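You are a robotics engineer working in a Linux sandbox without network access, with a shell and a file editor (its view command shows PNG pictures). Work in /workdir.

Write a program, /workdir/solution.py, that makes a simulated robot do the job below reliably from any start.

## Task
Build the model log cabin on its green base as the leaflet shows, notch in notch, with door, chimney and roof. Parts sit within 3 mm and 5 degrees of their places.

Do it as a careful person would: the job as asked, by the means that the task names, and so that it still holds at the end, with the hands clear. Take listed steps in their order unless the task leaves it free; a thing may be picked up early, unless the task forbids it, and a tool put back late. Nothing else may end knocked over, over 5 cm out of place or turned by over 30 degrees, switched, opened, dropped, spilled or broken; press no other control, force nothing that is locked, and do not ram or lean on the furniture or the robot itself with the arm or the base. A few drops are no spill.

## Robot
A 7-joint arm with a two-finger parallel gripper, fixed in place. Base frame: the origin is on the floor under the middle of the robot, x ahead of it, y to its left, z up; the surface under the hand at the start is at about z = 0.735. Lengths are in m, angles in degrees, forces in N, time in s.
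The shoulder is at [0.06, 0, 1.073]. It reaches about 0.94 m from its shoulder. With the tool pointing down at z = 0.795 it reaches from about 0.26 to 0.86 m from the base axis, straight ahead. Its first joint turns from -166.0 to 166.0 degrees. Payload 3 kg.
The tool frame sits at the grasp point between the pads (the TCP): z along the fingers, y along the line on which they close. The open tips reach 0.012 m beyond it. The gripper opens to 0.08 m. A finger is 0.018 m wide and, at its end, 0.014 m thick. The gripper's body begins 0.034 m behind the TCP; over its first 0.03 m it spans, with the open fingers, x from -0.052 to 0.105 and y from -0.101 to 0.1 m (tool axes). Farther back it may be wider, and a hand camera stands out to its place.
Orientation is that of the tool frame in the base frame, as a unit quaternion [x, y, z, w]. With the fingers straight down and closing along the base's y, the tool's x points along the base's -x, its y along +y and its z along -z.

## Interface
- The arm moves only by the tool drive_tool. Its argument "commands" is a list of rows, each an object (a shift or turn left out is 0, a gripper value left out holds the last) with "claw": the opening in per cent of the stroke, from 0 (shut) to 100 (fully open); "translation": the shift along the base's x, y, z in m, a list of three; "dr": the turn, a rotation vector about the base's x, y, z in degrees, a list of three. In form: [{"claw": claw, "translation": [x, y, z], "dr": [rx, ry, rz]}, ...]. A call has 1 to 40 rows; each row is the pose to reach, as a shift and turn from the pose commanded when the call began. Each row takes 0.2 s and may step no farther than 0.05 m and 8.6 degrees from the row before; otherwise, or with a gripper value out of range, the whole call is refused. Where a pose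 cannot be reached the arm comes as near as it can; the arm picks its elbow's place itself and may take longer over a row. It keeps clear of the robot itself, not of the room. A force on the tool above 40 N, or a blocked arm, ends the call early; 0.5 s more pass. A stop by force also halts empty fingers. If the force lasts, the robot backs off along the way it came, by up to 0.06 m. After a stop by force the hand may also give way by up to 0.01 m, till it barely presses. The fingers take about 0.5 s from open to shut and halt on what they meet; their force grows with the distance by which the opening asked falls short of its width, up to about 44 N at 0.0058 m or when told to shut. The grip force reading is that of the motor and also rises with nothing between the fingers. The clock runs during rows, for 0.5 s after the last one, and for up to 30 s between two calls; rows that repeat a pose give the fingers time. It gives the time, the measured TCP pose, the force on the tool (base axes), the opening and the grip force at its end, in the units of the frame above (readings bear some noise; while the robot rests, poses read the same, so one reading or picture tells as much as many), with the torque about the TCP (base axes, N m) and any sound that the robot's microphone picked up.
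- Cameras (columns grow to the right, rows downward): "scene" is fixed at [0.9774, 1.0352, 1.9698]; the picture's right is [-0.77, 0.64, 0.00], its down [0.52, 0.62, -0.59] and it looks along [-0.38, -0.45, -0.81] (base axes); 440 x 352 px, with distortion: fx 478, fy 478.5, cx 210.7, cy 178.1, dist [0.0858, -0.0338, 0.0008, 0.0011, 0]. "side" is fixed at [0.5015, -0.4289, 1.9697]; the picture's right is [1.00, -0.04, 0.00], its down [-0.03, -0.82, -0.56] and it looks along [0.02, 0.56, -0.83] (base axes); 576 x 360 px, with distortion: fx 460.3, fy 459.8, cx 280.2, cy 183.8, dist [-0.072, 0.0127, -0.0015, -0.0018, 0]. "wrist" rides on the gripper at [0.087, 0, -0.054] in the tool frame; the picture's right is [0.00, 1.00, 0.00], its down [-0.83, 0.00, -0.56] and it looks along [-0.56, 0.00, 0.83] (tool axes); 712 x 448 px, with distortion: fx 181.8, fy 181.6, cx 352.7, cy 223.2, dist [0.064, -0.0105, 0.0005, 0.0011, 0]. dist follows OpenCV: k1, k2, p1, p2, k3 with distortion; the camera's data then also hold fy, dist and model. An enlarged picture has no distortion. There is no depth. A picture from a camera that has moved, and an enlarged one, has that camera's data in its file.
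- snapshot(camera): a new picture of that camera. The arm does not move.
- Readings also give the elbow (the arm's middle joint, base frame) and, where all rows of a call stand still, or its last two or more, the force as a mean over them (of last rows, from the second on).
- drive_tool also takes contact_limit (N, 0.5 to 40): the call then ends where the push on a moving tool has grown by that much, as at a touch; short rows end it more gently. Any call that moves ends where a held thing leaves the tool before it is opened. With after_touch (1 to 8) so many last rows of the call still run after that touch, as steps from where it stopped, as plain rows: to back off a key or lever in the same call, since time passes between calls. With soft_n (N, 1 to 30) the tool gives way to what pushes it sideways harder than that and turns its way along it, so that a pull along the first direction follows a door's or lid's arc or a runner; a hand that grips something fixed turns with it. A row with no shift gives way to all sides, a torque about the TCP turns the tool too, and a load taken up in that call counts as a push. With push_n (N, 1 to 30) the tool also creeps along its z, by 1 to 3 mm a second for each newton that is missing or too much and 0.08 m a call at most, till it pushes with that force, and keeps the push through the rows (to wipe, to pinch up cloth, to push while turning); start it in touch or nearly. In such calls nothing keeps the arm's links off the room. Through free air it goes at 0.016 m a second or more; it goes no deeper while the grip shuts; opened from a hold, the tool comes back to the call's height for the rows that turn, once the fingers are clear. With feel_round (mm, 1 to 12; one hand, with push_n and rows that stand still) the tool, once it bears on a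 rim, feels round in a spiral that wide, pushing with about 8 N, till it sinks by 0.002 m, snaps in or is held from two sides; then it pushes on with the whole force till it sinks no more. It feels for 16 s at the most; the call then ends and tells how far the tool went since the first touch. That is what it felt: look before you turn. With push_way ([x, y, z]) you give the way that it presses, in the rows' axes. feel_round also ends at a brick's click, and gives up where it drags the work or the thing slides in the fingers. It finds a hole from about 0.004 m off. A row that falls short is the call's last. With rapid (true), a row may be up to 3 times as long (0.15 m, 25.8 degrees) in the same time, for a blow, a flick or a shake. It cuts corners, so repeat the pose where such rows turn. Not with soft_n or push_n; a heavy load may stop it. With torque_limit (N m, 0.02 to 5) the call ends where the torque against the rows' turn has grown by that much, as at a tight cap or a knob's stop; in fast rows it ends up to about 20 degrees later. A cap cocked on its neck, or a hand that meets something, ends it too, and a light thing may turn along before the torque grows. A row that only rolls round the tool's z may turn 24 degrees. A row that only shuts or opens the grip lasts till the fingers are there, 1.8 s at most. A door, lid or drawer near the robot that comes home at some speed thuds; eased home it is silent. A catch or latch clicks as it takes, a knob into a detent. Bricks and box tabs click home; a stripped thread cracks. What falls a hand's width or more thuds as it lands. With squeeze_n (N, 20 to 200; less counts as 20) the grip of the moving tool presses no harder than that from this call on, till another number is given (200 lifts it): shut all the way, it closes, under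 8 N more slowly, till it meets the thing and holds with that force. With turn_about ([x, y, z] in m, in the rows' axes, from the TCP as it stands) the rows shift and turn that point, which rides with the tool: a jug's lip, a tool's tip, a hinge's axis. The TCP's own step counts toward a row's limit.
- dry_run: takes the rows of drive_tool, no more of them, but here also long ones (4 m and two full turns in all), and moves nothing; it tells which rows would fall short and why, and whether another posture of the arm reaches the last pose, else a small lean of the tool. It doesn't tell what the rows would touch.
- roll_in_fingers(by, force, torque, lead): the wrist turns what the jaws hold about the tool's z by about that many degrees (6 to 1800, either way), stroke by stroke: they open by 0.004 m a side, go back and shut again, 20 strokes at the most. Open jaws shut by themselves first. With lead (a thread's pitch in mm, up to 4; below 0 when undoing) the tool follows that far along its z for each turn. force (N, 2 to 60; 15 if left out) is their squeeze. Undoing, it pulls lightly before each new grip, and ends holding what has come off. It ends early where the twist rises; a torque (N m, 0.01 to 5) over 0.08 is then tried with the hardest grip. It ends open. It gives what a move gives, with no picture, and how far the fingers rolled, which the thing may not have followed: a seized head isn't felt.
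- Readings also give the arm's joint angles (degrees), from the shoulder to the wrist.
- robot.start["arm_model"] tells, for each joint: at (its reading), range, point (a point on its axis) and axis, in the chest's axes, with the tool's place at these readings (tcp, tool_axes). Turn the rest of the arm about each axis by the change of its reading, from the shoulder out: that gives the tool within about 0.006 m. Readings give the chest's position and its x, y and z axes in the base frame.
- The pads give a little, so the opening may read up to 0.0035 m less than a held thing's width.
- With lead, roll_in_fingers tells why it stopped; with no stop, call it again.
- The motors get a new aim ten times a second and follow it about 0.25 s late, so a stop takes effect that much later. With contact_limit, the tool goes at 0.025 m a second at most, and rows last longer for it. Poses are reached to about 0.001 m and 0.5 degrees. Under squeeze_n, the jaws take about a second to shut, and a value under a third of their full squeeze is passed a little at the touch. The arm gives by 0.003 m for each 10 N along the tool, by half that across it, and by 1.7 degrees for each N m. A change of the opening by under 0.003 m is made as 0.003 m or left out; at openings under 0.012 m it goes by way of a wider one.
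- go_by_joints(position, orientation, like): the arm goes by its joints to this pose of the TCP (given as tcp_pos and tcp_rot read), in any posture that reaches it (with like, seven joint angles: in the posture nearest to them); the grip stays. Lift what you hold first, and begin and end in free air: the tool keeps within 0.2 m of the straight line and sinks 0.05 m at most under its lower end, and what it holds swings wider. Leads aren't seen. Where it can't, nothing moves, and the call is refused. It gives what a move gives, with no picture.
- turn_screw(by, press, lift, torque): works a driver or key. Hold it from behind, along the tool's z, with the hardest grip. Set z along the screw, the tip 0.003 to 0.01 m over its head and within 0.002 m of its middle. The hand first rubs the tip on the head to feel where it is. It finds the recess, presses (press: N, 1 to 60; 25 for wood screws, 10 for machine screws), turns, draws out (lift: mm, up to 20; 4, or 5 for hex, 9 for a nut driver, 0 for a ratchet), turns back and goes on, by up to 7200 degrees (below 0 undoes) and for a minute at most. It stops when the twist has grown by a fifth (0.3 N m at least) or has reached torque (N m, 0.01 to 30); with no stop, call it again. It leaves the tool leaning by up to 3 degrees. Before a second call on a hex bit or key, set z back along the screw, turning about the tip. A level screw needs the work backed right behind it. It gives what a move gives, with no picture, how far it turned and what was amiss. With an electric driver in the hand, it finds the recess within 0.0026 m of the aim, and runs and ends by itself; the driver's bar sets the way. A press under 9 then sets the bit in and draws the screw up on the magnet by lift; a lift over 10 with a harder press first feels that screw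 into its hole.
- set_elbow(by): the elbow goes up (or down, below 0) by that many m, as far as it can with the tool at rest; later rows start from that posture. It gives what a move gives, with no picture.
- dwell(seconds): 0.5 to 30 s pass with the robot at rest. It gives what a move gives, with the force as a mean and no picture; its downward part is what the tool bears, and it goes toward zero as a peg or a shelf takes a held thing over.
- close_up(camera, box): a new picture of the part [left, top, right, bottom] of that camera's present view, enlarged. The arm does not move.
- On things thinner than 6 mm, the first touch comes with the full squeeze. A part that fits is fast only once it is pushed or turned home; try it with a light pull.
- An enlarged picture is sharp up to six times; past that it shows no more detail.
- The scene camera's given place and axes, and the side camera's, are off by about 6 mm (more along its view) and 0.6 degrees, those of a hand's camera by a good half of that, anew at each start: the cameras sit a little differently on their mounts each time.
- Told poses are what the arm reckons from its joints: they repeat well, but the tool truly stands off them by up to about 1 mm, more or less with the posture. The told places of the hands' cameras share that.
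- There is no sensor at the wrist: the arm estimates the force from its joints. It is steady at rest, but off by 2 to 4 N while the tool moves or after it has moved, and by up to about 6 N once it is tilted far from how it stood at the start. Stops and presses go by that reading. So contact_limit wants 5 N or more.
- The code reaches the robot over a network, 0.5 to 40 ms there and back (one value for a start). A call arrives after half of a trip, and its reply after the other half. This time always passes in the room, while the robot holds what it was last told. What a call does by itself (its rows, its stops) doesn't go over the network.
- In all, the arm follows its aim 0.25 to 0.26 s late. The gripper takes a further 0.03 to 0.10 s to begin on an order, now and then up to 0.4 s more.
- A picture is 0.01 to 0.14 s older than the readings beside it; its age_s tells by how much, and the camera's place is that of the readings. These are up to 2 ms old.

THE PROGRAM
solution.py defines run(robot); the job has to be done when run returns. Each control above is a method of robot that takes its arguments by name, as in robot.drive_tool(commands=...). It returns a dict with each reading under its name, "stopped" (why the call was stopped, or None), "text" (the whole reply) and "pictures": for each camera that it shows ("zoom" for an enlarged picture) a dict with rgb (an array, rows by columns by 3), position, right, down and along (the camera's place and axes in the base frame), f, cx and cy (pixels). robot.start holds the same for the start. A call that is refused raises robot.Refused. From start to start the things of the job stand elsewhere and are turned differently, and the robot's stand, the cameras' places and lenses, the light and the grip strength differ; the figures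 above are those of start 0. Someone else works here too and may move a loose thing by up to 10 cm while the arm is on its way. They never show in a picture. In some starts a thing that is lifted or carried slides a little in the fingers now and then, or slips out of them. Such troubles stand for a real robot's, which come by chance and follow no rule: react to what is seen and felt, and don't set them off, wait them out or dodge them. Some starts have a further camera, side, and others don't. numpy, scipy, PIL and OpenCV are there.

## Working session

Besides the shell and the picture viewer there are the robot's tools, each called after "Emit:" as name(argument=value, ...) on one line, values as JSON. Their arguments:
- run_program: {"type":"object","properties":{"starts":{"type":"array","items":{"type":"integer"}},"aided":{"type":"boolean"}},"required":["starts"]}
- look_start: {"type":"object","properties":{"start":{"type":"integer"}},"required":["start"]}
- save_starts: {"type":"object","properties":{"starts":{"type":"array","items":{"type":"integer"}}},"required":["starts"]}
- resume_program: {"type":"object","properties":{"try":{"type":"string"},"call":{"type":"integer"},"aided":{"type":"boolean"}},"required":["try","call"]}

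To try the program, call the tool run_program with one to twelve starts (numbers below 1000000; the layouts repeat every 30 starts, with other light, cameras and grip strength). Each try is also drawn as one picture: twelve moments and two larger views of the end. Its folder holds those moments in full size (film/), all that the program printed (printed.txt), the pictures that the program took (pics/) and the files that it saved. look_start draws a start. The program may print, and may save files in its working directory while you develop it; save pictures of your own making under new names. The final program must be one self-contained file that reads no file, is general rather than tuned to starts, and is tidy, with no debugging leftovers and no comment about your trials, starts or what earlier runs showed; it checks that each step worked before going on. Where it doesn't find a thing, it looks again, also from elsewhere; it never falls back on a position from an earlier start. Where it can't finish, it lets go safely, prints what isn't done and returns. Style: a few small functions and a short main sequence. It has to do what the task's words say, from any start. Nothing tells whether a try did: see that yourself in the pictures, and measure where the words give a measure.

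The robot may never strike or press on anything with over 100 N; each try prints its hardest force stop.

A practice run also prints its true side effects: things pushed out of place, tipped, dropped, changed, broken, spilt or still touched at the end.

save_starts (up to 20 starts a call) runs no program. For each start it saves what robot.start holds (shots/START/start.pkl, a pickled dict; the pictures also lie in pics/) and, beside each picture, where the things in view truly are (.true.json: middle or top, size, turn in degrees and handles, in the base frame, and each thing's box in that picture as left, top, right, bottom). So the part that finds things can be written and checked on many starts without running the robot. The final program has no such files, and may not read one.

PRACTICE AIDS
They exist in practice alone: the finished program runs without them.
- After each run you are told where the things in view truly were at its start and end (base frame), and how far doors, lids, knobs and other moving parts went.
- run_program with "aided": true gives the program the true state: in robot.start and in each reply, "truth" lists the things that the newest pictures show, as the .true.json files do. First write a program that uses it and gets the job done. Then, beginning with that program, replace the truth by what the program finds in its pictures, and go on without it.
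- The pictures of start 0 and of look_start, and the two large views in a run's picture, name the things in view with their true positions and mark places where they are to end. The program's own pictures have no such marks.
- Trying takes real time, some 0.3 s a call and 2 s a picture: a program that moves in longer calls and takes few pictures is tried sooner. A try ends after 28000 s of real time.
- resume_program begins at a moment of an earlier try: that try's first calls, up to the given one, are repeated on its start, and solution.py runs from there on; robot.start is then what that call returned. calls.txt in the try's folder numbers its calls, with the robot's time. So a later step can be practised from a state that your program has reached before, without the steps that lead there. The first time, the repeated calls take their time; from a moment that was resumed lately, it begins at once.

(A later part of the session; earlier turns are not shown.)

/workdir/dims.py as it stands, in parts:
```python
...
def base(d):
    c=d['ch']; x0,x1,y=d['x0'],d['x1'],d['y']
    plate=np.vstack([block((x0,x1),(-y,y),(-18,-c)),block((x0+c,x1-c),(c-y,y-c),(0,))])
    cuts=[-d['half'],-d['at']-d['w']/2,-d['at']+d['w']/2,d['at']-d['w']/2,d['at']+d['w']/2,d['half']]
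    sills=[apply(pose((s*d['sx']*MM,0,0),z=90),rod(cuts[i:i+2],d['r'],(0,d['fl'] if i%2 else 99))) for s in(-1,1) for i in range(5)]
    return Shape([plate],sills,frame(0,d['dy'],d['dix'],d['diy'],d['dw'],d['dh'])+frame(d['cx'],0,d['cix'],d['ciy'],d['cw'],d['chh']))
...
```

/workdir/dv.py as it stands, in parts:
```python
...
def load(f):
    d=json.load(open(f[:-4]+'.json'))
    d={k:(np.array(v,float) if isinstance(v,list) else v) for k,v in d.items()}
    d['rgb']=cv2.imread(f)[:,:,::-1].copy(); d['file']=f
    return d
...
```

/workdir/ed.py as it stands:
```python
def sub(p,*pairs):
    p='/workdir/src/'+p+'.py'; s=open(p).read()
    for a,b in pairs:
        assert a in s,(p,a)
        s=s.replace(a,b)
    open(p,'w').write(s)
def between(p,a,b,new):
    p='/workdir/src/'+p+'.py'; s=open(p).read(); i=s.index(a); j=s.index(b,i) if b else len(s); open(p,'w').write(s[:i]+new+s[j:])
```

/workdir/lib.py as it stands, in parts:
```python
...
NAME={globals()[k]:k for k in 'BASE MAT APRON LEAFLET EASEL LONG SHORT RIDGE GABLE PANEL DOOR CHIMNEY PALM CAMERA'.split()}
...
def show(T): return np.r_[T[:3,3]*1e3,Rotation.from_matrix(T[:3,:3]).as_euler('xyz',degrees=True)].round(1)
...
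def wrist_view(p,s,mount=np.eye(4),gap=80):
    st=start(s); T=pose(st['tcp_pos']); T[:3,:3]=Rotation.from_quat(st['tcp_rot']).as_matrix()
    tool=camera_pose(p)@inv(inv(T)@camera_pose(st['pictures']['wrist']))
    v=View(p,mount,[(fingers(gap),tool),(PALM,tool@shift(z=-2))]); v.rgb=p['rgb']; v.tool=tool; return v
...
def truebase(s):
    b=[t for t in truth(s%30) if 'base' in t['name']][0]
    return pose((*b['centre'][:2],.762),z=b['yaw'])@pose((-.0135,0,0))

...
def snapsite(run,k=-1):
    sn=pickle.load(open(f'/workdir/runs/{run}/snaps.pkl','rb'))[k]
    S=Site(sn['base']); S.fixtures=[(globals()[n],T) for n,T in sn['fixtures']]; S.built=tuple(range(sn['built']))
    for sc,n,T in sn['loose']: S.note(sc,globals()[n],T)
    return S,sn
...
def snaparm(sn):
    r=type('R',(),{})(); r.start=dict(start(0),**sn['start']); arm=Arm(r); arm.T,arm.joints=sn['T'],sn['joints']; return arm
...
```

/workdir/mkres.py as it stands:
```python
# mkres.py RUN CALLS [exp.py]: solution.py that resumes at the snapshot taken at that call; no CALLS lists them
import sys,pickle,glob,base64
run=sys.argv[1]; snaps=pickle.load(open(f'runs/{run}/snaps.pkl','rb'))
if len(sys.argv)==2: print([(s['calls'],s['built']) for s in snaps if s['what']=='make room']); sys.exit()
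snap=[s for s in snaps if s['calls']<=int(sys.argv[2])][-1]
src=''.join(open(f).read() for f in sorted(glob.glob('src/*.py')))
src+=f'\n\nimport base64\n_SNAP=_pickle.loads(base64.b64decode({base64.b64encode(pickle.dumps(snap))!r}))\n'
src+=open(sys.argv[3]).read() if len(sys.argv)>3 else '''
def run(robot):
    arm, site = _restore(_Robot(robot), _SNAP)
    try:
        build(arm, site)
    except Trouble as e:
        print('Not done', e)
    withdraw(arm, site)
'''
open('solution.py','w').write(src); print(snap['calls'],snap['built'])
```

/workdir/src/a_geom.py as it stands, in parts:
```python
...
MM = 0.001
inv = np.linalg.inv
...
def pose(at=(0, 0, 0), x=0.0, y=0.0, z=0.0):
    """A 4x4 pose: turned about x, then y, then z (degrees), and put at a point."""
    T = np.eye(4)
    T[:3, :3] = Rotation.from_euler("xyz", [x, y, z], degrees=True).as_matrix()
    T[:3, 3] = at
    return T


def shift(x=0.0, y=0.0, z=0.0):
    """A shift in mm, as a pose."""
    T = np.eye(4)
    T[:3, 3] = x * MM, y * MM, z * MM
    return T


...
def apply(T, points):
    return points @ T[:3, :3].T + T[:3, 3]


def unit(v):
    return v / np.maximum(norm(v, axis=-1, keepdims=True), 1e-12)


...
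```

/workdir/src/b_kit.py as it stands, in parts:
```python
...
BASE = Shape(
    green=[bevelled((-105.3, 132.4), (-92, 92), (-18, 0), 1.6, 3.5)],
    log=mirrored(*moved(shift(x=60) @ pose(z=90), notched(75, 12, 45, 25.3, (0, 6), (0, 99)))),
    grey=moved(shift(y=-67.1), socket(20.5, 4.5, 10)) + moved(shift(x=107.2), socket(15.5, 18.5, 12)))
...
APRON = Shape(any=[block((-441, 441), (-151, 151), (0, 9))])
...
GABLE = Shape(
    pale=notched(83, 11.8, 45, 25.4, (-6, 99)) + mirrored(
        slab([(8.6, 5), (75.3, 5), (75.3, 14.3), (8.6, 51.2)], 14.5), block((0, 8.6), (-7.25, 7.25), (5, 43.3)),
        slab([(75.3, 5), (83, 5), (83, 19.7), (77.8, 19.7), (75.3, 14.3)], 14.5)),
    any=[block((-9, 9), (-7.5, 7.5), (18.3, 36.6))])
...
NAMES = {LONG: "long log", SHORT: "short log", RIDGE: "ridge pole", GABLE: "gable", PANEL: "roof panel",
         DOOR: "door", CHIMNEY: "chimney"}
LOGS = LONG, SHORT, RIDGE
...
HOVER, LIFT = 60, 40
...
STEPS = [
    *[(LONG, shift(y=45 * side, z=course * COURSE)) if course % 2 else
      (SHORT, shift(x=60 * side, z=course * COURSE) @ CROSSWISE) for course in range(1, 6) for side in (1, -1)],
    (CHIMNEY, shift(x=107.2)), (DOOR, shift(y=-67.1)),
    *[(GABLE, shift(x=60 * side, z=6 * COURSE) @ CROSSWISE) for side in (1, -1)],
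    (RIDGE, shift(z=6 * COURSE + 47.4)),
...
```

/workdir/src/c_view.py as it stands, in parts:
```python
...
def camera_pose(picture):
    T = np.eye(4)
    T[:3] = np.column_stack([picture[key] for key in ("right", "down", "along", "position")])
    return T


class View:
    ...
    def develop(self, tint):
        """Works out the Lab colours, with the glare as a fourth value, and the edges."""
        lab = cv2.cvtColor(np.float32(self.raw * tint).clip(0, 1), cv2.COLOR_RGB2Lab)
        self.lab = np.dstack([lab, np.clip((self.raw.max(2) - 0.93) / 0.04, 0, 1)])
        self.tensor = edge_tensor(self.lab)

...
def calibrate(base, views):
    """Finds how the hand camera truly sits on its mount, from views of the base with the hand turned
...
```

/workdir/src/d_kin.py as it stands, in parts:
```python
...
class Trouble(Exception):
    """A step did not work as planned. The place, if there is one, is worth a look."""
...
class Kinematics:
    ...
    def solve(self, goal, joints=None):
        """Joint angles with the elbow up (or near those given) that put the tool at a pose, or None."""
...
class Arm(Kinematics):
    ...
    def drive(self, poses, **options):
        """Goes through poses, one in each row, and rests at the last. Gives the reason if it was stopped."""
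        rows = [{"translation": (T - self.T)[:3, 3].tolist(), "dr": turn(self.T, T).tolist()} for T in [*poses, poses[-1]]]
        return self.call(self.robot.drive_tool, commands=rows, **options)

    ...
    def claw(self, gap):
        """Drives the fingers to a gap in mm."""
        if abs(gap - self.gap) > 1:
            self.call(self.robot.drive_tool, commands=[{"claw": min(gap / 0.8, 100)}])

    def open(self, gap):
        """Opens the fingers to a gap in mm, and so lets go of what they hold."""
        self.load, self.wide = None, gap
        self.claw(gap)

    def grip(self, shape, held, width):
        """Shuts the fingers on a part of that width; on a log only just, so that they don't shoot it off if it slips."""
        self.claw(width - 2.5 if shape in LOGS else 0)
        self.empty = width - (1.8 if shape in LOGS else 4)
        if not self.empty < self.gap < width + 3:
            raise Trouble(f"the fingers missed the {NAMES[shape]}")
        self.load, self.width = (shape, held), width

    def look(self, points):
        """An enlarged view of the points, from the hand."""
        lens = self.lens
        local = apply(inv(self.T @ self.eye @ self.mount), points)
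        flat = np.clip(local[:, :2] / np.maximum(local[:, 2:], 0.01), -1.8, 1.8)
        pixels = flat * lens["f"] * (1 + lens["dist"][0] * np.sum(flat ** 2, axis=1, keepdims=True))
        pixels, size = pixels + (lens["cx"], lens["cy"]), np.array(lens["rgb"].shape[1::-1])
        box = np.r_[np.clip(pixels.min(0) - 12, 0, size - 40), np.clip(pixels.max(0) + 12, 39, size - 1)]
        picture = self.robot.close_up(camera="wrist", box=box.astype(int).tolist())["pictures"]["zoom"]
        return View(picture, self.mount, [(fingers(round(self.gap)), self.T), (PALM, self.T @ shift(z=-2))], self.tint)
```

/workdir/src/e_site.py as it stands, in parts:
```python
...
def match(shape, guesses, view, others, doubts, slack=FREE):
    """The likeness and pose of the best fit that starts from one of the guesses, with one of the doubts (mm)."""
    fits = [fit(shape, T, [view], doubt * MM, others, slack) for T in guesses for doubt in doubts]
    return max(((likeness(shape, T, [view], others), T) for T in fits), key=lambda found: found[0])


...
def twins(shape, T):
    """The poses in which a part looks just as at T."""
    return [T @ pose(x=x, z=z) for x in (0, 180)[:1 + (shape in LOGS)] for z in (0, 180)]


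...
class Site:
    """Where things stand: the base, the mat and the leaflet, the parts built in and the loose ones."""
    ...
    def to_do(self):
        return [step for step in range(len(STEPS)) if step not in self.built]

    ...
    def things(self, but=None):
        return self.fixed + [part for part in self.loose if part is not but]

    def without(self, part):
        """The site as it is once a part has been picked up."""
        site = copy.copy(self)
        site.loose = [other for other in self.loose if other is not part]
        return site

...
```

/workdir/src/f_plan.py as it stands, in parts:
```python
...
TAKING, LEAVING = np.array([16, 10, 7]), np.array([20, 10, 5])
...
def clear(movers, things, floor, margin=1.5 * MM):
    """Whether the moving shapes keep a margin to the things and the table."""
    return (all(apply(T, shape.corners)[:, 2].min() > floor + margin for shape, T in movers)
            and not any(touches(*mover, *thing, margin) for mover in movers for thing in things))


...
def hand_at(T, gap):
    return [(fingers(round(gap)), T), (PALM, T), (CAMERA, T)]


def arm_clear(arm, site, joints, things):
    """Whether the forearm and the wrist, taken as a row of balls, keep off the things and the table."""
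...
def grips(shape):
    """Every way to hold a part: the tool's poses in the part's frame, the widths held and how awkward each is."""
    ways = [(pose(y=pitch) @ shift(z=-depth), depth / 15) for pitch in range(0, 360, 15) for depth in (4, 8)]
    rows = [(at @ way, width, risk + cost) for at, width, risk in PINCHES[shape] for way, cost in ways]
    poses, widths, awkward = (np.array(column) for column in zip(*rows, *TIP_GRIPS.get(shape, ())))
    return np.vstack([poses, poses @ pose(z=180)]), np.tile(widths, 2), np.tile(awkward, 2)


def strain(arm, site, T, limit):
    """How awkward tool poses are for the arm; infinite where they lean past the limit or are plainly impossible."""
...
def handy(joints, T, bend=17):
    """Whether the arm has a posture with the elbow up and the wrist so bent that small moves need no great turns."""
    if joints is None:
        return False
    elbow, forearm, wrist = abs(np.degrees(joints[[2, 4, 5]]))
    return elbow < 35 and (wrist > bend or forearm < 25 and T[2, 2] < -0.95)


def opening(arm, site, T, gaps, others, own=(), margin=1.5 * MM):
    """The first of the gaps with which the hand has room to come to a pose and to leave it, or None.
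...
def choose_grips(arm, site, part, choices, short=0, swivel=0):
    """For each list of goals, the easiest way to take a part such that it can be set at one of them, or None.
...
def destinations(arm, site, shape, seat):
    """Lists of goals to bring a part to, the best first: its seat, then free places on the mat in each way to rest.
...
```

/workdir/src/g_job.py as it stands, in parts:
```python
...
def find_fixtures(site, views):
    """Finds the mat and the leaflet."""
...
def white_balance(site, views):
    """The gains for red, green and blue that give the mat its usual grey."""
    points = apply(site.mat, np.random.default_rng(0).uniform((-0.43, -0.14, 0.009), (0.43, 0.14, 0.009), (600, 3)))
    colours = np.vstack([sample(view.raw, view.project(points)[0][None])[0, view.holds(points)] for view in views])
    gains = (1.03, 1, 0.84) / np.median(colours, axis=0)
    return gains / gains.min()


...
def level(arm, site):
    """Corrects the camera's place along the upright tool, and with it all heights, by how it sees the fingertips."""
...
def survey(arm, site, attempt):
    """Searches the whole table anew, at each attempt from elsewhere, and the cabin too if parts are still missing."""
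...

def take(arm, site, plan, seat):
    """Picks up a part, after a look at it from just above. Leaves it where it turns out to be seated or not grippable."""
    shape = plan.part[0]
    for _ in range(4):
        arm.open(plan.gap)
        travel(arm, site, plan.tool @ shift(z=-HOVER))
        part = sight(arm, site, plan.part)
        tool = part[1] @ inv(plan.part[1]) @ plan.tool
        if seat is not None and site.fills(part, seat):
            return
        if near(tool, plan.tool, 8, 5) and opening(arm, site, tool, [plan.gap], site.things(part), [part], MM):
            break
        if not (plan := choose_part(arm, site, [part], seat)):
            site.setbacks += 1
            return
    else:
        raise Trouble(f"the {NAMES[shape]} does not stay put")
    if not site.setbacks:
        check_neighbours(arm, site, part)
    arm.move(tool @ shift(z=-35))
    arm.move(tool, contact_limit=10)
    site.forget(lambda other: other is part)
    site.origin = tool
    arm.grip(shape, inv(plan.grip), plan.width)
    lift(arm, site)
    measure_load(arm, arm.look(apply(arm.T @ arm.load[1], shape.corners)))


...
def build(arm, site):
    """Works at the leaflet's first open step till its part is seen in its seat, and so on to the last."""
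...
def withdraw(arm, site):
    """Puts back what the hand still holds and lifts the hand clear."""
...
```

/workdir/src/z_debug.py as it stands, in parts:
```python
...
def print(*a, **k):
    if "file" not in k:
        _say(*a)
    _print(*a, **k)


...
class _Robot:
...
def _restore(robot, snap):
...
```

```bash
cd /workdir && cat > tmp/e.py <<'E'
from ed import *
between('d_kin','    def grip(self, shape, held, width):','    def look(self, points):','''    def grip(self, shape, held, width):
        """Shuts the fingers on a part of that width; on a log only just, so that they don't shoot it off if it slips.
        A part that jams askew is squeezed a second time. Gives whether it lies squarely between the pads."""
        shut, self.empty = (width - 2.5, width - 1.8) if shape in LOGS else (0, width - 4)
        self.claw(shut)
        if self.gap > width + 3:
            self.claw(min(self.gap + 4, self.wide))
            self.claw(shut)
        if self.gap < self.empty:
            raise Trouble(f"the fingers missed the {NAMES[shape]}")
        if self.gap < width + 3:
            self.load, self.width = (shape, held), width
        return bool(self.load)

''')
sub('g_job',('''    arm.grip(shape, inv(plan.grip), plan.width)
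''','''    if not arm.grip(shape, inv(plan.grip), plan.width):
        draw_in(arm, site, part)
        raise Trouble(f"the fingers caught the {NAMES[shape]} askew")
'''),('''def take(arm, site, plan, seat):''','''def draw_in(arm, site, part):
    """Draws a log that is jammed in the fingers toward the robot, as far as there is room, for a better grip."""
    def free(by):
        return part[0] in LOGS and clear([*hand_at(by @ arm.T, arm.wide), (part[0], by @ part[1])], site.things(), 0, MM)

    inward = unit((arm.shoulder - arm.T[:3, 3]) * [1, 1, 0])
    ways = [[pose(apply(pose(z=aside), inward) * 0.008 * k + (0, 0, 3 * MM)) for k in range(1, 8)] for aside in (0, 40, -40, 80, -80)]
    if way := max((list(itertools.takewhile(free, way)) for way in ways), key=len):
        arm.drive([by @ arm.T for by in way])


def take(arm, site, plan, seat):'''))
E
cat ed.py; python tmp/e.py; grep -n -A22 "def grip" src/d_kin.py; grep -n "grip" src/z_debug.py; cat exp_rec.py | head -40
```

```text
def sub(p,*pairs):
    p='/workdir/src/'+p+'.py'; s=open(p).read()
    for a,b in pairs:
        assert a in s,(p,a)
        s=s.replace(a,b)
    open(p,'w').write(s)
def between(p,a,b,new):
    p='/workdir/src/'+p+'.py'; s=open(p).read(); i=s.index(a); j=s.index(b,i) if b else len(s); open(p,'w').write(s[:i]+new+s[j:])
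138:    def grip(self, shape, held, width):
139-        """Shuts the fingers on a part of that width; on a log only just, so that they don't shoot it off if it slips.
140-        A part that jams askew is squeezed a second time. Gives whether it lies squarely between the pads."""
141-        shut, self.empty = (width - 2.5, width - 1.8) if shape in LOGS else (0, width - 4)
142-        self.claw(shut)
143-        if self.gap > width + 3:
144-            self.claw(min(self.gap + 4, self.wide))
145-            self.claw(shut)
146-        if self.gap < self.empty:
147-            raise Trouble(f"the fingers missed the {NAMES[shape]}")
148-        if self.gap < width + 3:
149-            self.load, self.width = (shape, held), width
150-        return bool(self.load)
151-
152-    def look(self, points):
153-        """An enlarged view of the points, from the hand."""
154-        lens = self.lens
155-        local = apply(inv(self.T @ self.eye @ self.mount), points)
156-        flat = np.clip(local[:, :2] / np.maximum(local[:, 2:], 0.01), -1.8, 1.8)
157-        pixels = flat * lens["f"] * (1 + lens["dist"][0] * np.sum(flat ** 2, axis=1, keepdims=True))
158-        pixels, size = pixels + (lens["cx"], lens["cy"]), np.array(lens["rgb"].shape[1::-1])
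159-        box = np.r_[np.clip(pixels.min(0) - 12, 0, size - 40), np.clip(pixels.max(0) + 12, 39, size - 1)]
160-        picture = self.robot.close_up(camera="wrist", box=box.astype(int).tolist())["pictures"]["zoom"]
102:_grip, _lower = Arm.grip, lower
105:def _gripped(arm, shape, held, width):
107:    _grip(arm, shape, held, width)
118:Arm.grip = _gripped

def run(robot):
    arm, site = _restore(_Robot(robot), _SNAP)
    site.forget(lambda p: site.spot(p)[0] < 0)
    site.setbacks, arm.wide = 1, 28
    try:
        recover(arm, site, None)
        build(arm, site)
    except Trouble as e:
        print('Not done', e)
    withdraw(arm, site)
```

```bash
cd /workdir && cat src/z_debug.py; cat exp_drop.py
```

```text
import pickle as _pickle
_S = {"n": 0, "log": [], "calls": 0, "snaps": []}
_np = np.set_printoptions(suppress=True, linewidth=200)
_KEY = {globals()[k]: k for k in "BASE MAT LEAFLET EASEL LONG SHORT RIDGE GABLE PANEL DOOR CHIMNEY".split()}


def _show(T):
    import warnings
    warnings.simplefilter("ignore")
    return np.r_[T[:3, 3] * 1e3, Rotation.from_matrix(T[:3, :3]).as_euler("xyz", degrees=True)].round(1)


def _say(*words):
    with open("log.txt", "a") as f:
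        print(f"c{_S['calls']}", *words, file=f)


def log(tag, shape, score, T, view=None, extra=None, site=None):
    if site:
        _S["B"] = site.base
        for sc, part in site.sightings:
            if site.holds(part):
                _say("   ", NAMES[part[0]], round(sc, 2), _show(inv(site.base) @ part[1]))
    B = np.eye(4) if site or "B" not in _S else _S["B"]
    _say(tag, NAMES.get(shape, ""), round(score, 2) if isinstance(score, float) else str(score)[:40], _show(inv(B) @ T),
         "" if extra is None else _show(extra), "" if view is None else f"pic{view.number}")
    if view is not None:
        _S["log"].append((tag, _KEY[shape], T, view.number, view.T))
        _pickle.dump(_S["log"], open("log.pkl", "wb"))


_init, _print, _work, _run = View.__init__, print, work, run


def print(*a, **k):
    if "file" not in k:
        _say(*a)
    _print(*a, **k)


def _counted(self, *a, **k):
    _init(self, *a, **k)
    self.number = _S["n"]
    _S["n"] += 1


View.__init__ = _counted


def work(arm, site, shape, seat, attempt):
    attempt or _S["snaps"].append(dict(calls=_S["calls"], what='make room', base=site.base, mount=arm.mount, tint=arm.tint, eye=arm.eye, built=len(site.built),
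                            lens={k: v for k, v in arm.lens.items() if k != "rgb"}, size=arm.lens["rgb"].shape,
                            start={k: arm.robot.start[k] for k in ("arm_model", "chest position") if k in arm.robot.start},
                            T=arm.T, joints=arm.joints, gap=arm.gap,
                            fixtures=[(_KEY[s], T) for s, T in site.fixtures],
                            loose=[(sc, _KEY[p[0]], p[1]) for sc, p in site.sightings if site.holds(p)]))
    _pickle.dump(_S["snaps"], open("snaps.pkl", "wb"))
    _work(arm, site, shape, seat, attempt)


def _spy(name, after):
    import sys
    plain = globals()[name]

    def spy(*a, **k):
        result = plain(*a, **k)
        frame = sys._getframe(1)
        after(frame.f_code.co_name, frame.f_locals, result, *a)
        return result
    globals()[name] = spy


def _measured(who, v, result, shape, guesses, view, others):
    score, T = result
    tag = {"sight": "sight", "measure_load": "load", "set_down": "seated", "check_seat": "seat"}.get(who)
    if tag:
        log(tag, shape, float(score), T, view, inv(v["arm"].T) @ T @ inv(v["held"]) if tag == "load" else
            inv(v["site"].base @ v["goal"]) @ T if tag == "seated" else None)


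def _matched(who, v, result, shape, guesses, view, *rest):
    score, T = result
    if who == "measure_cabin":
        log("base", BASE, float(score), T, view, inv(v["site"].base) @ T)
    elif who == "vanished":
        log("shows", shape, float(score), guesses[0], view)
    elif who == "level":
        log("tips", BASE, float(score), T, None, inv(v["arm"].T) @ T)


def _fixtures(who, v, result, site, views):
    for shape, T in site.fixtures:
        log("fixture", shape, 0, T)


_spy("measure", _measured)
_spy("match", _matched)
_spy("find_fixtures", _fixtures)
_spy("set_up", lambda who, v, site, arm: log("setup", BASE, 0, site.base, None, arm.mount, site))
_grip, _lower = Arm.grip, lower


def _gripped(arm, shape, held, width):
    log("take", shape, 0, arm.T, None, inv(held))
    _grip(arm, shape, held, width)


def lower(arm, tool):
    try:
        _lower(arm, tool)
    finally:
        if arm.load:
            log("down", arm.load[0], 0, arm.T @ arm.load[1], None, inv(tool) @ arm.T)


Arm.grip = _gripped


class _Robot:
    def __init__(self, robot):
        self._r, self.start, self.Refused = robot, robot.start, robot.Refused

    def __getattr__(self, name):
        def call(**k):
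            _S["calls"] += 1
            try:
                reply = getattr(self._r, name)(**k)
            except self.Refused as e:
                _say("  ! refused", name, str(e)[:60], np.round(k.get("like", []), 0).tolist(), np.round(k.get("position", []), 3).tolist())
                raise
            if "joint angles" in reply and name != "close_up":
                with open("moves.txt", "a") as f:
                    _print(f"c{_S['calls']}", name[:5], reply["t"], reply["joint angles"], np.round(k.get("like", []), 0).tolist(),
                           reply["tcp_pos"], reply["contact_force"], reply["finger_gap"], file=f)
            if reply.get("stopped") or "sound" in reply["text"].lower():
                _say("  !", name, str(reply.get("stopped"))[:70], reply.get("contact_force"), reply.get("finger_gap"),
                     [line[:80] for line in reply["text"].splitlines() if "sound" in line.lower()])
            return reply
        return call


def _restore(robot, snap):
    robot.start = dict(robot.start, **snap["start"], pictures={"wrist": dict(snap["lens"], rgb=np.zeros(snap["size"]))})
    arm = Arm(robot)
    arm.eye, arm.mount, arm.tint = snap["eye"], snap["mount"], snap.get("tint", 1)
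    site = Site(snap["base"])
    site.fixtures, site.built = [(globals()[k], pose((*T[:2, 3], site.floor), z=yaw_of(T))) for k, T in snap["fixtures"]], tuple(range(snap["built"]))
    for sc, k, T in snap["loose"]:
        site.note(sc, globals()[k], T)
    _S["B"], _S["calls"] = site.base, snap["calls"]
    return arm, site


def run(robot):
    _run(_Robot(robot))


_D = {"armed": None, "seen": set(), "since": None}
_ODDS = {CHIMNEY: .65, DOOR: .5, GABLE: .35, RIDGE: .5, PANEL: .75}
_line_up, _glide, _swing, _drive, _work2 = line_up, Arm.glide, Arm.swing, Arm.drive, work


def line_up(arm, site, seat):
    step = site.to_do[0]
    rng = np.random.default_rng(int(abs(site.base[:2, 3]).sum() * 1e5) + step)
    if step >= 10 and step not in _D["seen"] and arm.load[0] is STEPS[step][0]:
        _D["seen"].add(step)
        _D["armed"] = rng.uniform(0, .8) if rng.random() < _ODDS[arm.load[0]] else None
    return _line_up(arm, site, seat)


def _let_fall(arm, poses):
    k, shape = int(_D["armed"] * len(poses)), arm.load[0]
    rows = [dict({"translation": (T - arm.T)[:3, 3].tolist(), "dr": turn(arm.T, T).tolist()}, **({"claw": min(100, (arm.width + 9) / .8)} if i >= k else {}))
            for i, T in enumerate(poses[:k + 3])]
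    arm.load, _D["armed"], _D["since"] = None, None, _S["calls"]
    arm.call(arm.robot.drive_tool, commands=rows)
    raise Trouble(f"TEST DROP of the {NAMES[shape]} at {_show(inv(_S['B']) @ arm.T)[:3].round()}")


def _drive2(arm, poses, **options):
    import sys
    if _D["armed"] is not None and arm.load and sys._getframe(1).f_code.co_name == "glide" and arm.T[2, 3] > 0.85:
        _let_fall(arm, poses)
    return _drive(arm, poses, **options)


def _swing2(arm, joints):
    if _D["armed"] is not None and arm.load:
        _let_fall(arm, [arm.T] * 2)
    _swing(arm, joints)


def work(arm, site, shape, seat, attempt):
    if _D["since"] and attempt and _S["calls"] - _S["snaps"][-1]["calls"] > 230:
        raise Trouble("test budget used up")
    _work2(arm, site, shape, seat, attempt)
    _D["armed"] = None


Arm.drive, Arm.swing = _drive2, _swing2
```

```bash
cd /workdir && sed -i 's/^    _grip(arm, shape, held, width)/    return _grip(arm, shape, held, width)/' src/z_debug.py && cat > mksnap.py <<'E'
# mksnap.py RUN BUILT: makes snaps.pkl for a run of the final build from its first pictures
from lib import *
run=sys.argv[1]; s=int(run.split('start')[1]); built=int(sys.argv[2])
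fs=sorted(glob.glob(f'/workdir/runs/{run}/pics/*zoom.png'),key=lambda p:(len(p),p))
lens=load(f'/workdir/runs/{run}/pics/000_wrist.png')
st=start(s); T=pose(st['tcp_pos']); T[:3,:3]=Rotation.from_quat(st['tcp_rot']).as_matrix(); eye=inv(T)@camera_pose(st['pictures']['wrist'])
views=[wrist_view(load(f),s) for f in fs[1:11]]
sc,B=match(BASE,[truebase(s)],views[0],(),[6],(0.05,0.05,0.02,1e-4,1e-4,0.5)); print(sc)
S=Site(B); find_fixtures(S,views[1:7]); tint=white_balance(S,views[1:7])
for v in views: v.develop(tint)
mount,S.base=calibrate(S.base,views[1:]); find_fixtures(S,views[1:7]); print(show(S.base),show(truebase(s)),show(mount))
snap=dict(calls=0,what='make room',base=S.base,mount=mount,tint=tint,eye=eye,built=built,lens={k:v for k,v in lens.items() if k!='rgb'},size=lens['rgb'].shape,
  start={k:st[k] for k in ('arm_model','chest position')},T=T,joints=np.radians(st['joint angles']),gap=80,fixtures=[(NAME[a],b) for a,b in S.fixtures],loose=[])
pickle.dump([snap],open(f'/workdir/runs/{run}/snaps.pkl','wb'))
E
python mksnap.py 065_start244 9
cat > exp_go.py <<'E'

def run(robot):
    arm, site = _restore(_Robot(robot), _SNAP)
    try:
        arm.open(80)
        survey(arm, site, 0)
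        level(arm, site)
        build(arm, site)
    except Trouble as e:
        print('Not done', e)
    withdraw(arm, site)
E
python mkres.py 065_start244 1 exp_go.py
```

```text
0.5766553859189134
[530.6 427.5 758.9  -0.   -0.  -45. ] [531.5 427.5 762.    0.    0.  -45. ] [-0.7 -2.7 -0.7 -0.2  0.3 -0. ]
0 9
```

Emit:
resume_program(try="065_start244", call=424)

```text
start 244: the program ran to its end; ended at 1733 s after 518 calls; force stops 0; side effects: none; picture: runs/069_start244/film.png
truly, at the start (base frame, m): model cabin base middle [0.541, 0.418, 0.759], turned -45.0 degrees; long toy log middle [0.25, 0.469, 0.756], turned -45.0 degrees; long toy log middle [0.285, 0.504, 0.756], turned -45.0 degrees; short toy log middle [0.589, 0.129, 0.756], turned -45.0 degrees; short toy log middle [0.624, 0.165, 0.756], turned -45.0 degrees; long toy log middle [0.32, 0.54, 0.756], turned -45.0 degrees; long toy log middle [0.356, 0.575, 0.756], turned -45.0 degrees; short toy log middle [0.66, 0.2, 0.756], turned -45.0 degrees; short toy log middle [0.695, 0.235, 0.756], turned -45.0 degrees; long toy log middle [0.391, 0.61, 0.756], turned -45.0 degrees; long toy log middle [0.411, 0.749, 0.751], turned 165.0 degrees; toy gable middle [0.73, 0.271, 0.775], turned -45.0 degrees; toy roof panel middle [0.118, 0.674, 0.752], turned 110.0 degrees; toy gable middle [0.766, 0.306, 0.775], turned -45.0 degrees; toy roof panel middle [0.806, 0.077, 0.752], turned -50.0 degrees; toy ridge pole middle [0.366, 0.26, 0.743], turned -40.0 degrees
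truly, at the end (base frame, m): model cabin base middle [0.541, 0.418, 0.759], turned -45.0 degrees; long toy log middle [0.499, 0.396, 0.799], turned -45.0 degrees; long toy log middle [0.563, 0.461, 0.799], turned -45.0 degrees; short toy log middle [0.574, 0.386, 0.811], turned -135.0 degrees; short toy log middle [0.573, 0.386, 0.786], turned -135.0 degrees; long toy log middle [0.499, 0.396, 0.774], turned -45.0 degrees; long toy log middle [0.563, 0.46, 0.823], turned -45.0 degrees; short toy log middle [0.488, 0.471, 0.786], turned -135.0 degrees; short toy log middle [0.488, 0.471, 0.811], turned 45.0 degrees; long toy log middle [0.563, 0.46, 0.774], turned -45.0 degrees; long toy log middle [0.499, 0.396, 0.823], turned -45.0 degrees; toy gable middle [0.489, 0.471, 0.855], turned 45.0 degrees; toy roof panel middle [0.498, 0.395, 0.872], turned 135.0 degrees; toy gable middle [0.574, 0.386, 0.855], turned -135.0 degrees; toy roof panel middle [0.564, 0.462, 0.872], turned -45.0 degrees; toy ridge pole middle [0.531, 0.428, 0.883], turned -46.0 degrees
Trying again: the fingers caught the long log askew
```

```bash
cd /workdir; grep -v -E " shows " runs/069_start244/log.txt | cut -c1-125 | grep -v " base " | head -90
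```

```text
c20 tips  0.42 [-248.3  112.7  168.8  179.9   -0.1  -73.6] [-0.  -0.   3.8 -0.   0.  -0. ] 
c24 sight long log 0.65 [-281.8  229.   -12.1   83.8    0.1  106.1]  pic9
c26 take long log 0 [-257.2  145.1   -4.6  178.5  -30.9   76.8] [-87.    6.9   0.6  94.3  -2.5  29.9] 
c30 Trying again: the fingers caught the long log askew
c48 sight long log 0.65 [-331.1  203.5  -11.4   88.2    0.2  107.4]  pic13
c50 take long log 0 [-324.9  182.7   -5.2  177.8  -30.1  108.7] [-22.    6.9  -0.   90.    0.   30. ] 
c53 load long log 0.59 [-331.5  176.1   28.4   90.9    0.1  107.4] [ 0.5  0.1 -0.4  2.4 -0.1  1.5] pic14
c60 load long log 0.66 [ -0.4 -44.5  94.4 120.2   1.9   1.2] [-0.6  0.6  0.7 -0.  -2.4 -0.3] pic15
c63 down long log 0 [ -0.3 -45.3  71.9 119.9  -0.1   0.3] [ 0.4 -0.5 -0.1  0.   0.  -0.2] 
c66 seated long log 0.67 [ -0.4 -44.6  70.4 112.1   0.1   0.1] [ 0.8 -0.6 -0.3 -7.9 -0.1 -0. ] pic16
c71 sight long log 0.7 [  1.  -43.5  71.  112.5  -0.   -0. ]  pic17
c73 take long log 0 [  0.8 -42.7  74.7 162.2  -0.   -0.1] [ 0.   3.1 -2.6 50.   0.   0. ] 
c76 load long log 0.64 [  0.4 -43.9 110.8 110.7   0.1  -0.1] [-0.  -0.3  0.3 -1.5 -0.1 -0.1] pic18
c81 load long log 0.57 [ -1.5 -45.5  92.  166.5   0.   -0.2] [-0.1  0.7  0.   1.3  0.1  0.2] pic19
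c84 down long log 0 [ -0.3 -45.5  67.8 164.9   0.    0.1] [-0.2 -0.5 -0.6 -0.1 -0.1 -0.1] 
c87 seated long log 0.57 [  0.2 -46.   65.2 178.7  -0.2   0.2] [ 0.1  0.2  2.1 13.7  0.3 -0.1] pic20
c93 sight chimney 0.76 [448.   79.3 -13.9  -0.1  -0.4  18.3]  pic21
c98 sight chimney 0.76 [447.8  79.5 -13.8   0.3   0.   18.5]  pic22
c100 take chimney 0 [448.7  77.3  94.6 180.   30.3 -71.3] [  -0.    -2.   108.5 -180.    30.   -90. ] 
c103 load chimney 0.73 [447.8  10.   25.7   0.8   0.1  18.8] [ 1.6 -0.  -0.5 -0.2 -0.5 -0.1] pic23
c108 load chimney 0.71 [ 107.    -0.3   28.1    0.3    0.1 -179.6] [ 0.5 -0.3 -0.5  0.  -0.4 -0.3] pic24
c111 down chimney 0 [107.    1.5   4.5   0.3   0.2 180. ] [-0.1 -0.3 -0.5 -0.1 -0.3  0.2] 
c114 seated chimney 0.69 [ 107.6    1.5    4.5    0.6    0.1 -179.9] [-0.5 -0.2  0.9  0.6  0.1  0.1] pic25
c119 sight door 0.79 [-380.1   52.5  -14.9    0.2    0.     0.1]  pic26
c122 take door 0 [-379.7   48.    38.8  179.9    0.2  -89.7] [ -0.   -4.   53.7 180.    0.  -90. ] 
c125 load door 0.66 [-220.1  -17.1   25.6    1.8    0.1    0.3] [ 0.2  0.5 -0.3 -0.  -1.6  0. ] pic28
c129 load door 0.7 [  0.4 -66.5  29.5  -0.5  -0.1  -0.3] [ 0.4 -0.3 -0.4  0.3  0.2  0.1] pic29
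c132 down door 0 [  0.3 -66.9   4.2   0.   -0.2  -0.1] [ 0.2 -0.4 -0.3  0.2 -0.   0.2] 
c135 seated door 0.77 [  0.1 -68.3   3.9  -0.8  -0.   -0.2] [ 0.3 -1.5  0.1 -0.8 -0.  -0.3] pic30
c141 sight gable 0.6 [ 223.7 -100.4   68.8 -150.9   89.8 -150.7]  pic31
c143 take gable 0 [ 253.8  -99.7   91.3 -179.7  -45.2  179.9] [-22.8   0.   30.5 180.   45.  180. ] 
c146 load gable 0.67 [ 223.2  -78.6  108.2 -178.2   89.4 -178. ] [-0.2  0.3 -0.  -0.3  0.4  0. ] pic32
c152 load gable 0.71 [-213.1  -57.8   93.6 -113.3   89.6   36.4] [-0.3  0.1  0.4  0.2  0.  -0.1] pic33
c155 down gable 0 [-213.7  -59.1   69.1    8.4   89.9  158.2] [ 0.5  0.5  0.  -0.1 -0.1  0.1] 
c158 seated gable 0.63 [-214.5  -58.    69.2  122.5   90.   -87.7] [-0.4 -0.   0.9  0.1  0.   0. ] pic34
c165 sight gable 0.76 [252.   80.1  -2.9  -0.2   0.1   0. ]  pic35
c167 take gable 0 [288.   80.3  26.3 179.8   0.2  -0.3] [ 36.  -0.  29. 180.   0.   0.] 
c170 load gable 0.7 [252.2 -19.7  37.5  -0.4   0.2  -0.3] [ 0.7 -0.1 -0.3 -0.   0.   0. ] pic36
c174 load gable 0.7 [ 59.6  -0.5 103.3   0.1   0.3 -90. ] [ 0.7 -0.1 -0.7  0.  -0.2  0. ] pic37
c177 down gable 0 [ 60.    0.4  79.2   0.3   0.2 -89.9] [-0.1  0.2 -1.2  0.3 -0.2 -0. ] 
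c180 seated gable 0.67 [ 59.5   0.9  77.1   0.1  -0.1 -89.9] [-0.8 -0.4 -0.4  0.1 -0.1 -0. ] pic38
c185 sight gable 0.6 [-213.5  -59.3   69.8   16.8   89.7  166. ]  pic39
c187 take gable 0 [-233.9  -47.7  123.8  179.7    0.5  -30.8] [-54.    0.   23.3  -0.   90.    0. ] 
c190 load gable 0.57 [-213.1  -60.5  109.4   49.9   89.4 -161.2] [ 0.7  0.1  1.1 -0.2  0.1  0.2] pic40
c192 load gable 0.58 [-214.6  -58.1   93.4  -31.    89.9  118.9] [-0.1 -0.1 -0.3  0.2  0.1 -0.4] pic41
c195 down gable 0 [-214.   -58.5   69.2  168.3   89.5  -41.8] [-0.7  0.1 -0.2 -0.1  0.4 -0. ] 
c198 seated gable 0.6 [-213.7  -59.6   69.8    3.    89.7  152.9] [-1.   1.1 -0.5 -0.  -0.3  0. ] pic42
c203 sight gable 0.66 [-215.1  -59.    68.6 -153.7   89.9   -3.9]  pic43
c207 sight gable 0.59 [-213.8  -59.9   69.7   19.8   89.8  169.3]  pic44
c209 take gable 0 [-233.8  -48.1  124.   179.8    0.3  -30.2] [-54.    0.   23.3  -0.   90.    0. ] 
c212 load gable 0.57 [-214.1  -60.8  109.1   43.    89.6 -166.9] [ 0.3  0.2  0.7 -0.1 -0.1 -0.2] pic45
c214 load gable 0.58 [-214.   -57.5   93.6  -63.5   89.7   86.4] [-0.3 -0.1  0.1  0.1 -0.   0.2] pic46
c217 down gable 0 [-214.   -58.8   69.6   92.5   89.5 -117.6] [-0.1  0.  -0.7 -0.5  0.   0. ] 
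c220 seated gable 0.62 [-213.4  -59.6   70.     7.1   89.7  157.3] [-1.2  0.9 -0.8 -0.3 -0.3  0. ] pic47
c225 sight gable 0.67 [-215.   -58.8   69.1 -149.9   89.9    0. ]  pic48
c229 sight gable 0.61 [-213.5  -59.8   70.1   10.7   89.7  160.2]  pic49
c231 take gable 0 [-233.3  -47.5  124.2 -179.8    0.3  -30.6] [-54.    0.   23.3  -0.   90.    0. ] 
c234 load gable 0.57 [-212.9  -60.   109.    21.    89.5  170.6] [ 0.3 -0.4  1.1  0.2  0.2 -0.2] pic50
c236 load gable 0.59 [-214.7  -58.1   93.5  163.5   89.7  -46.3] [-0.4  0.5  0.3 -0.2  0.1 -0. ] pic51
c239 down gable 0 [-213.7  -58.    69.1  -45.2   89.7  104.5] [-0.  -0.2 -0.4  0.2 -0.2  0.3] 
c242 seated gable 0.62 [-213.   -57.9   69.8   -2.    89.7  147.4] [-1.  -0.7 -0.3  0.5 -0.3 -0. ] pic52
c247 sight gable 0.64 [-214.3  -57.4   68.8  153.7   89.8  -56.8]  pic53
c251 sight gable 0.61 [-213.1  -58.2   70.2   12.5   89.7  161.7]  pic54
c253 take gable 0 [-232.8  -46.   123.9  179.6    0.3  -31. ] [-54.    0.   23.3  -0.   90.    0. ] 
c256 load gable 0.58 [-213.3  -57.7  109.4   39.1   89.6 -172. ] [ 0.2 -0.   0.9  0.2  0.   0.1] pic55
c258 load gable 0.6 [-213.5  -58.8   93.7  -31.3   89.8  118.7] [-0.1 -0.3 -0.2 -0.2  0.  -0.1] pic56
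c261 down gable 0 [-213.8  -58.2   69.6  143.8   89.8  -66.6] [-0.4 -0.4 -0.7 -0.1  0.2  0.3] 
c264 seated gable 0.6 [-213.5  -59.1   69.9    2.8   89.7  152.4] [-1.   0.5 -0.5  0.3 -0.3  0. ] pic57
c281 sight gable 0.64 [-215.2  -57.9   68.9 -102.9   89.9   46.8]  pic64
c285 sight gable 0.59 [-213.6  -59.4   69.8   21.    89.7  170.2]  pic65
c287 take gable 0 [-233.3  -47.5  124.4 -179.8    0.1  -30.9] [-54.    0.   23.3  -0.   90.    0. ] 
c290 load gable 0.56 [-213.9  -59.5  109.4  -22.4   89.6  126.8] [-0.3 -0.2  1.1 -0.  -0.2  0. ] pic66
c292 load gable 0.59 [-213.2  -58.1   93.6  165.5   89.9  -44.8] [-0.   0.3  0.   0.   0.1 -0.3] pic67
c295 down gable 0 [-213.2  -58.2   69.1  -70.7   89.8   79.5] [ 0.4 -0.2 -0.3  0.2 -0.1 -0.3] 
c298 seated gable 0.62 [-213.   -58.5   69.8    4.6   89.7  154.6] [-1.  -0.3 -0.6 -0.1 -0.3  0. ] pic68
c303 sight gable 0.65 [-214.1  -57.5   69.  -158.6   89.8   -8.4]  pic69
c307 sight gable 0.6 [-213.   -58.3   69.9   14.1   89.7  163.7]  pic70
c309 take gable 0 [-233.5  -46.9  123.8  179.8    0.6  -30.3] [-54.    0.   23.3  -0.   90.    0. ] 
c312 load gable 0.56 [-212.7  -59.3  108.8   31.7   89.6 -179.3] [ 0.3 -0.2  0.8 -0.   0.2  0.2] pic71
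c314 load gable 0.58 [-213.3  -58.2   94.4  167.3   89.7  -42.4] [ 0.6  0.  -0.  -0.1 -0.  -0.3] pic72
c317 down gable 0 [-213.2  -59.    69.3  156.5   89.6  -53.7] [ 0.3  0.  -0.3 -0.2  0.4  0.1] 
c320 seated gable 0.61 [-212.9  -59.4   69.7    8.3   89.7  158. ] [-0.9  0.4 -1.1  0.2 -0.3  0. ] pic73
c325 sight gable 0.65 [-214.1  -58.4   68.8 -156.3   89.9   -6.5]  pic74
c329 sight gable 0.6 [-212.9  -59.2   69.9   10.5   89.7  159.7]  pic75
c331 take gable 0 [-233.   -47.7  124.6 -179.6    0.4  -30.9] [-54.    0.   23.3  -0.   90.    0. ] 
c334 load gable 0.57 [-212.5  -59.4  108.5  -22.3   89.5  127.1] [ 0.4  0.1  1.2  0.  -0.3  0. ] pic76
c336 load gable 0.58 [-214.1  -58.3   93.6  149.6   89.9  -60.7] [-0.1 -0.4 -0.  -0.1  0.1  0.3] pic77
c339 down gable 0 [-213.9  -58.4   69.    66.1   89.9 -144. ] [-0.2  0.  -0.2 -0.1 -0.   0. ] 
c342 seated gable 0.62 [-214.2  -58.4   69.9    2.2   89.7  152.3] [-1.1  0.2  0.5 -0.2 -0.3  0. ] pic78
c347 sight gable 0.65 [-215.6  -57.8   68.7 -177.9   89.9  -27.7]  pic79
```

```bash
cd /workdir && grep -E " (take|down|Trying)" runs/069_start244/log.txt | cut -c1-125 | tail -14; cat > t102.py <<'E'
from lib import *
run='069_start244'
sns=pickle.load(open(f'runs/{run}/snaps.pkl','rb')); print([(s['calls'],s['built']) for s in sns])
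for k in (3,4):
    S,sn=snapsite(run,k); arm=snaparm(sn)
    part=[p for p in S.loose if p[0] is GABLE and abs(p[1][2,0])>.9][0]; seat=STEPS[S.to_do[0]][1]
    print('built',sn['built'],show(inv(S.base)@part[1]))
    for sb in (0,3):
        S.setbacks=sb
        t=time.time()
        D=list(destinations(arm,S.without(part),GABLE,seat))
        for i,(goals,plan) in enumerate(zip(D,choose_grips(arm,S,part,D))):
            print(sb,i,len(goals),'useful',sum(bool(g.useful()) for g in goals),plan and (round(plan.cost,2),show(plan.grip),plan.width),round(time.time()-t))
E
timeout 560 python t102.py
```

```text
c331 take gable 0 [-233.   -47.7  124.6 -179.6    0.4  -30.9] [-54.    0.   23.3  -0.   90.    0. ] 
c339 down gable 0 [-213.9  -58.4   69.    66.1   89.9 -144. ] [-0.2  0.  -0.2 -0.1 -0.   0. ] 
c353 take gable 0 [-234.2  -46.7  123.5 -180.     0.2  -30.3] [-54.    0.   23.3  -0.   90.    0. ] 
c361 down gable 0 [-213.7  -58.6   69.2  -98.9   89.5   51.1] [-0.1  0.7 -0.4  0.5  0.1 -0.2] 
c376 take gable 0 [-216.8  -55.8  150.9  179.7    0.2   60.2] [-82.   0.   4. -90.  -0. -90.] 
c384 down gable 0 [-238.9  -65.1   69.2  125.1   89.6 -175.2] [ 0.2 -0.7 -0.3 -0.3 -0.4  0.2] 
c408 take gable 0 [-220.8  -32.5   74.4  179.9  -45.5 -120.3] [ -5.7   0.   36.7 180.   45.  180. ] 
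c432 down gable 0 [-60.6  -0.9  76.3   0.1   0.1  90. ] [-0.2  0.  -0.1  0.1  0.1  0.2] 
c449 take ridge pole 0 [-352.4  -64.4    1.9 -176.1    0.   -90.1] [  0.    3.4  -7.3 -25.    0.  180. ] 
c470 down ridge pole 0 [   0.9    1.3  124.6 -179.8    0.5  180. ] [ 0.7  0.4 -0.2 -0.2  0.5  0.1] 
c480 take roof panel 0 [ 443.7  -53.9    5.8 -179.9    5.7   -4.8] [ -0.   0.  19. 180.   0. 180.] 
c491 down roof panel 0 [  0.3  46.1 113.5  22.2  -0.2 179.8] [-0.2 -0.1  0.1 -0.3 -0.2 -0.1] 
c501 take roof panel 0 [-427.1 -135.5   13.1 -179.9  -35.5  -24.8] [-46.    0.   21.9 180.  -30.  180. ] 
c514 down roof panel 0 [  -1.1  -44.3  110.1  -29.1    0.1 -179.8] [-0.2 -0.1 -0.7  0.1  0.1  0. ] 
[(20, 9), (87, 10), (114, 11), (135, 12), (180, 13), (435, 14), (473, 15), (494, 16)]
built 12 [ 223.2 -101.2   65.1   18.1   89.8   18.3]
0 0 2 useful 2 (np.float64(2.95), array([-22.8,   0. ,  30.5, 180. ,  45. , 180. ]), np.float64(14.5)) 2
0 1 72 useful 42 (np.float64(1.67), array([-54. ,   0. ,  23.3, 180. , -90. ,   0. ]), np.float64(14.5)) 43
0 2 72 useful 72 (np.float64(1.67), array([-54. ,   0. ,  23.3, 180. , -90. ,   0. ]), np.float64(14.5)) 43
0 3 56 useful 54 (np.float64(6.31), array([-70.4,  -6.2, -17.7,  -0. ,  85. ,  90. ]), np.float64(25.3)) 64
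0 4 56 useful 56 (np.float64(6.31), array([-70.4,  -6.2, -17.7,  -0. ,  85. ,  90. ]), np.float64(25.3)) 64
0 5 36 useful 36 (np.float64(3.23), array([ -2.8,   0. ,  33.8, 180. , -45. ,   0. ]), np.float64(14.5)) 65
0 6 36 useful 36 (np.float64(3.23), array([ -2.8,   0. ,  33.8, 180. , -45. ,   0. ]), np.float64(14.5)) 65
3 0 2 useful 2 (np.float64(3.19), array([-22.8,   0. ,  30.5, 180. ,  45. , 180. ]), np.float64(14.5)) 2
3 1 72 useful 42 (np.float64(1.95), array([-54. ,   0. ,  23.3,  -0. ,  90. ,   0. ]), np.float64(14.5)) 46
3 2 72 useful 72 (np.float64(1.89), array([-54. ,   0. ,  23.3,  -0. ,  90. ,   0. ]), np.float64(14.5)) 46
3 3 56 useful 54 (np.float64(6.34), array([-70.4,  -6.2, -17.7,  -0. ,  85. ,  90. ]), np.float64(25.3)) 68
3 4 56 useful 56 (np.float64(6.34), array([-70.4,  -6.2, -17.7,  -0. ,  85. ,  90. ]), np.float64(25.3)) 68
3 5 36 useful 36 (np.float64(3.13), array([ -2. ,   0. ,  34.5, 180. ,  30. , 180. ]), np.float64(14.5)) 70
3 6 36 useful 36 (np.float64(3.13), array([ -2. ,   0. ,  34.5, 180. ,  30. , 180. ]), np.float64(14.5)) 70
built 13 [-214.5  -57.6   65.5  118.1   90.   -92.2]
0 0 2 useful 2 None 5
0 1 72 useful 32 (np.float64(1.71), array([-54. ,   0. ,  23.3,  -0. ,  90. ,   0. ]), np.float64(14.5)) 53
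0 2 72 useful 72 (np.float64(1.64), array([-54. ,   0. ,  23.3,  -0. ,  90. ,   0. ]), np.float64(14.5)) 53
0 3 56 useful 56 (np.float64(4.97), array([   6.5,   10.7,   19.7,  -90. ,   -0. , -165. ]), np.float64(63.0)) 74
0 4 56 useful 56 (np.float64(4.97), array([   6.5,   10.7,   19.7,  -90. ,   -0. , -165. ]), np.float64(63.0)) 74
0 5 36 useful 36 None 75
0 6 36 useful 36 None 75
3 0 2 useful 2 None 5
3 1 72 useful 32 (np.float64(1.82), array([-54. ,   0. ,  23.3,  -0. ,  90. ,   0. ]), np.float64(14.5)) 58
3 2 72 useful 72 (np.float64(1.76), array([-54. ,   0. ,  23.3,  -0. ,  90. ,   0. ]), np.float64(14.5)) 58
3 3 56 useful 56 (np.float64(4.65), array([ -8.6,   8. ,  19.7, -90. ,   0. , 180. ]), np.float64(63.0)) 81
3 4 56 useful 56 (np.float64(4.65), array([ -8.6,   8. ,  19.7, -90. ,   0. , 180. ]), np.float64(63.0)) 81
3 5 36 useful 36 None 82
3 6 36 useful 36 None 82
```

```bash
cd /workdir && cat > t103.py <<'E'
from lib import *
run='069_start244'
def diag(arm,S,T,g,own):
    others=S.things()
    hit=[NAME[o[0]] for o in (*others,*own,(APRON,S.mat)) if not clear(hand_at(T,g),[o],0)]
    q=arm.solve(T)
    out=[hit, 'floor ok' if clear(hand_at(T,g),[],S.floor) else 'FLOOR', 'strain',np.round(strain(arm,S,T,112),2)]
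    for X in (T,T@shift(z=-HOVER),shift(z=LIFT)@T):
        b=arm.solve(X,q) if q is not None else None
        out.append(None if b is None else (np.degrees(b).round().tolist(),bool(handy(b,T)),bool(arm_clear(arm,S,b,others))))
    return out
S,sn=snapsite(run,3); arm=snaparm(sn)
part=[p for p in S.loose if p[0] is GABLE and abs(p[1][2,0])>.9][0]; seat=STEPS[S.to_do[0]][1]
grip=shift(-22.8,0,30.5)@pose(x=180,y=45,z=180)
for T in twins(GABLE,S.base@seat): print(diag(arm,S.without(part),T@grip,20,[(GABLE,T)]), opening(arm,S.without(part),T@grip,14.5+LEAVING,S.things(part)))
S,sn=snapsite(run,4); arm=snaparm(sn)
part=[p for p in S.loose if p[0] is GABLE and abs(p[1][2,0])>.9][0]; seat=STEPS[S.to_do[0]][1]
poses,widths,awk=grips(GABLE)
S2=S.without(part)
for tw in twins(GABLE,S.base@seat):
  for k in np.flatnonzero(np.isfinite(strain(arm,S,part[1]@poses,92)+strain(arm,S,tw@poses,92))):
    if opening(arm,S2,tw@poses[k],widths[k]+LEAVING,S2.things(),[(GABLE,tw)]):
        d=diag(arm,S2,part[1]@poses[k],widths[k]+7,[part])
        if not d[0] and d[1]!='FLOOR': print(show(poses[k]),d[3:])
E
timeout 560 python t103.py | cut -c1-260 | head -14
```

```text
[[], 'floor ok', 'strain', np.float64(1.13), ([21.0, 32.0, 12.0, 134.0, -10.0, -29.0, -5.0], True, True), ([18.0, 21.0, 13.0, 144.0, -15.0, -28.0, -1.0], True, True), ([19.0, 25.0, 14.0, 136.0, -12.0, -25.0, -3.0], True, True)] 24.5
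[[], 'floor ok', 'strain', np.float64(inf), None, None, None] None
[ -5.7   0.   36.7 180.   45.  180. ] [np.float64(1.13), ([74.0, 59.0, -3.0, 63.0, -20.0, 97.0, -29.0], True, True), None, ([75.0, 55.0, -3.0, 64.0, -20.0, 100.0, -30.0], True, True)]
[-37.    0.   28.9 180.   15.  180. ] [np.float64(1.88), None, None, None]
[-47.    0.   27.2 180.   15.  180. ] [np.float64(1.88), None, None, None]
[-48.1   0.   31.1 180.   15.  180. ] [np.float64(1.88), None, None, None]
[ -2.8   0.   33.8 180.  -45.    0. ] [np.float64(2.02), None, None, None]
[ -5.7   0.   36.7 180.  -45.    0. ] [np.float64(2.02), None, None, None]
[-37.    0.   28.9 180.  -15.    0. ] [np.float64(2.78), None, None, None]
[-47.    0.   27.2 180.  -15.    0. ] [np.float64(2.78), None, None, None]
[-48.1   0.   31.1 180.  -15.    0. ] [np.float64(2.77), None, None, None]
[ -2.    0.   34.5 180.   30.  180. ] [np.float64(1.5), None, None, None]
[ -4.    0.   37.9 180.   30.  180. ] [np.float64(1.5), None, None, None]
[ 18.    0.   31.1 180.   30.  180. ] [np.float64(1.5), None, None, None]
```

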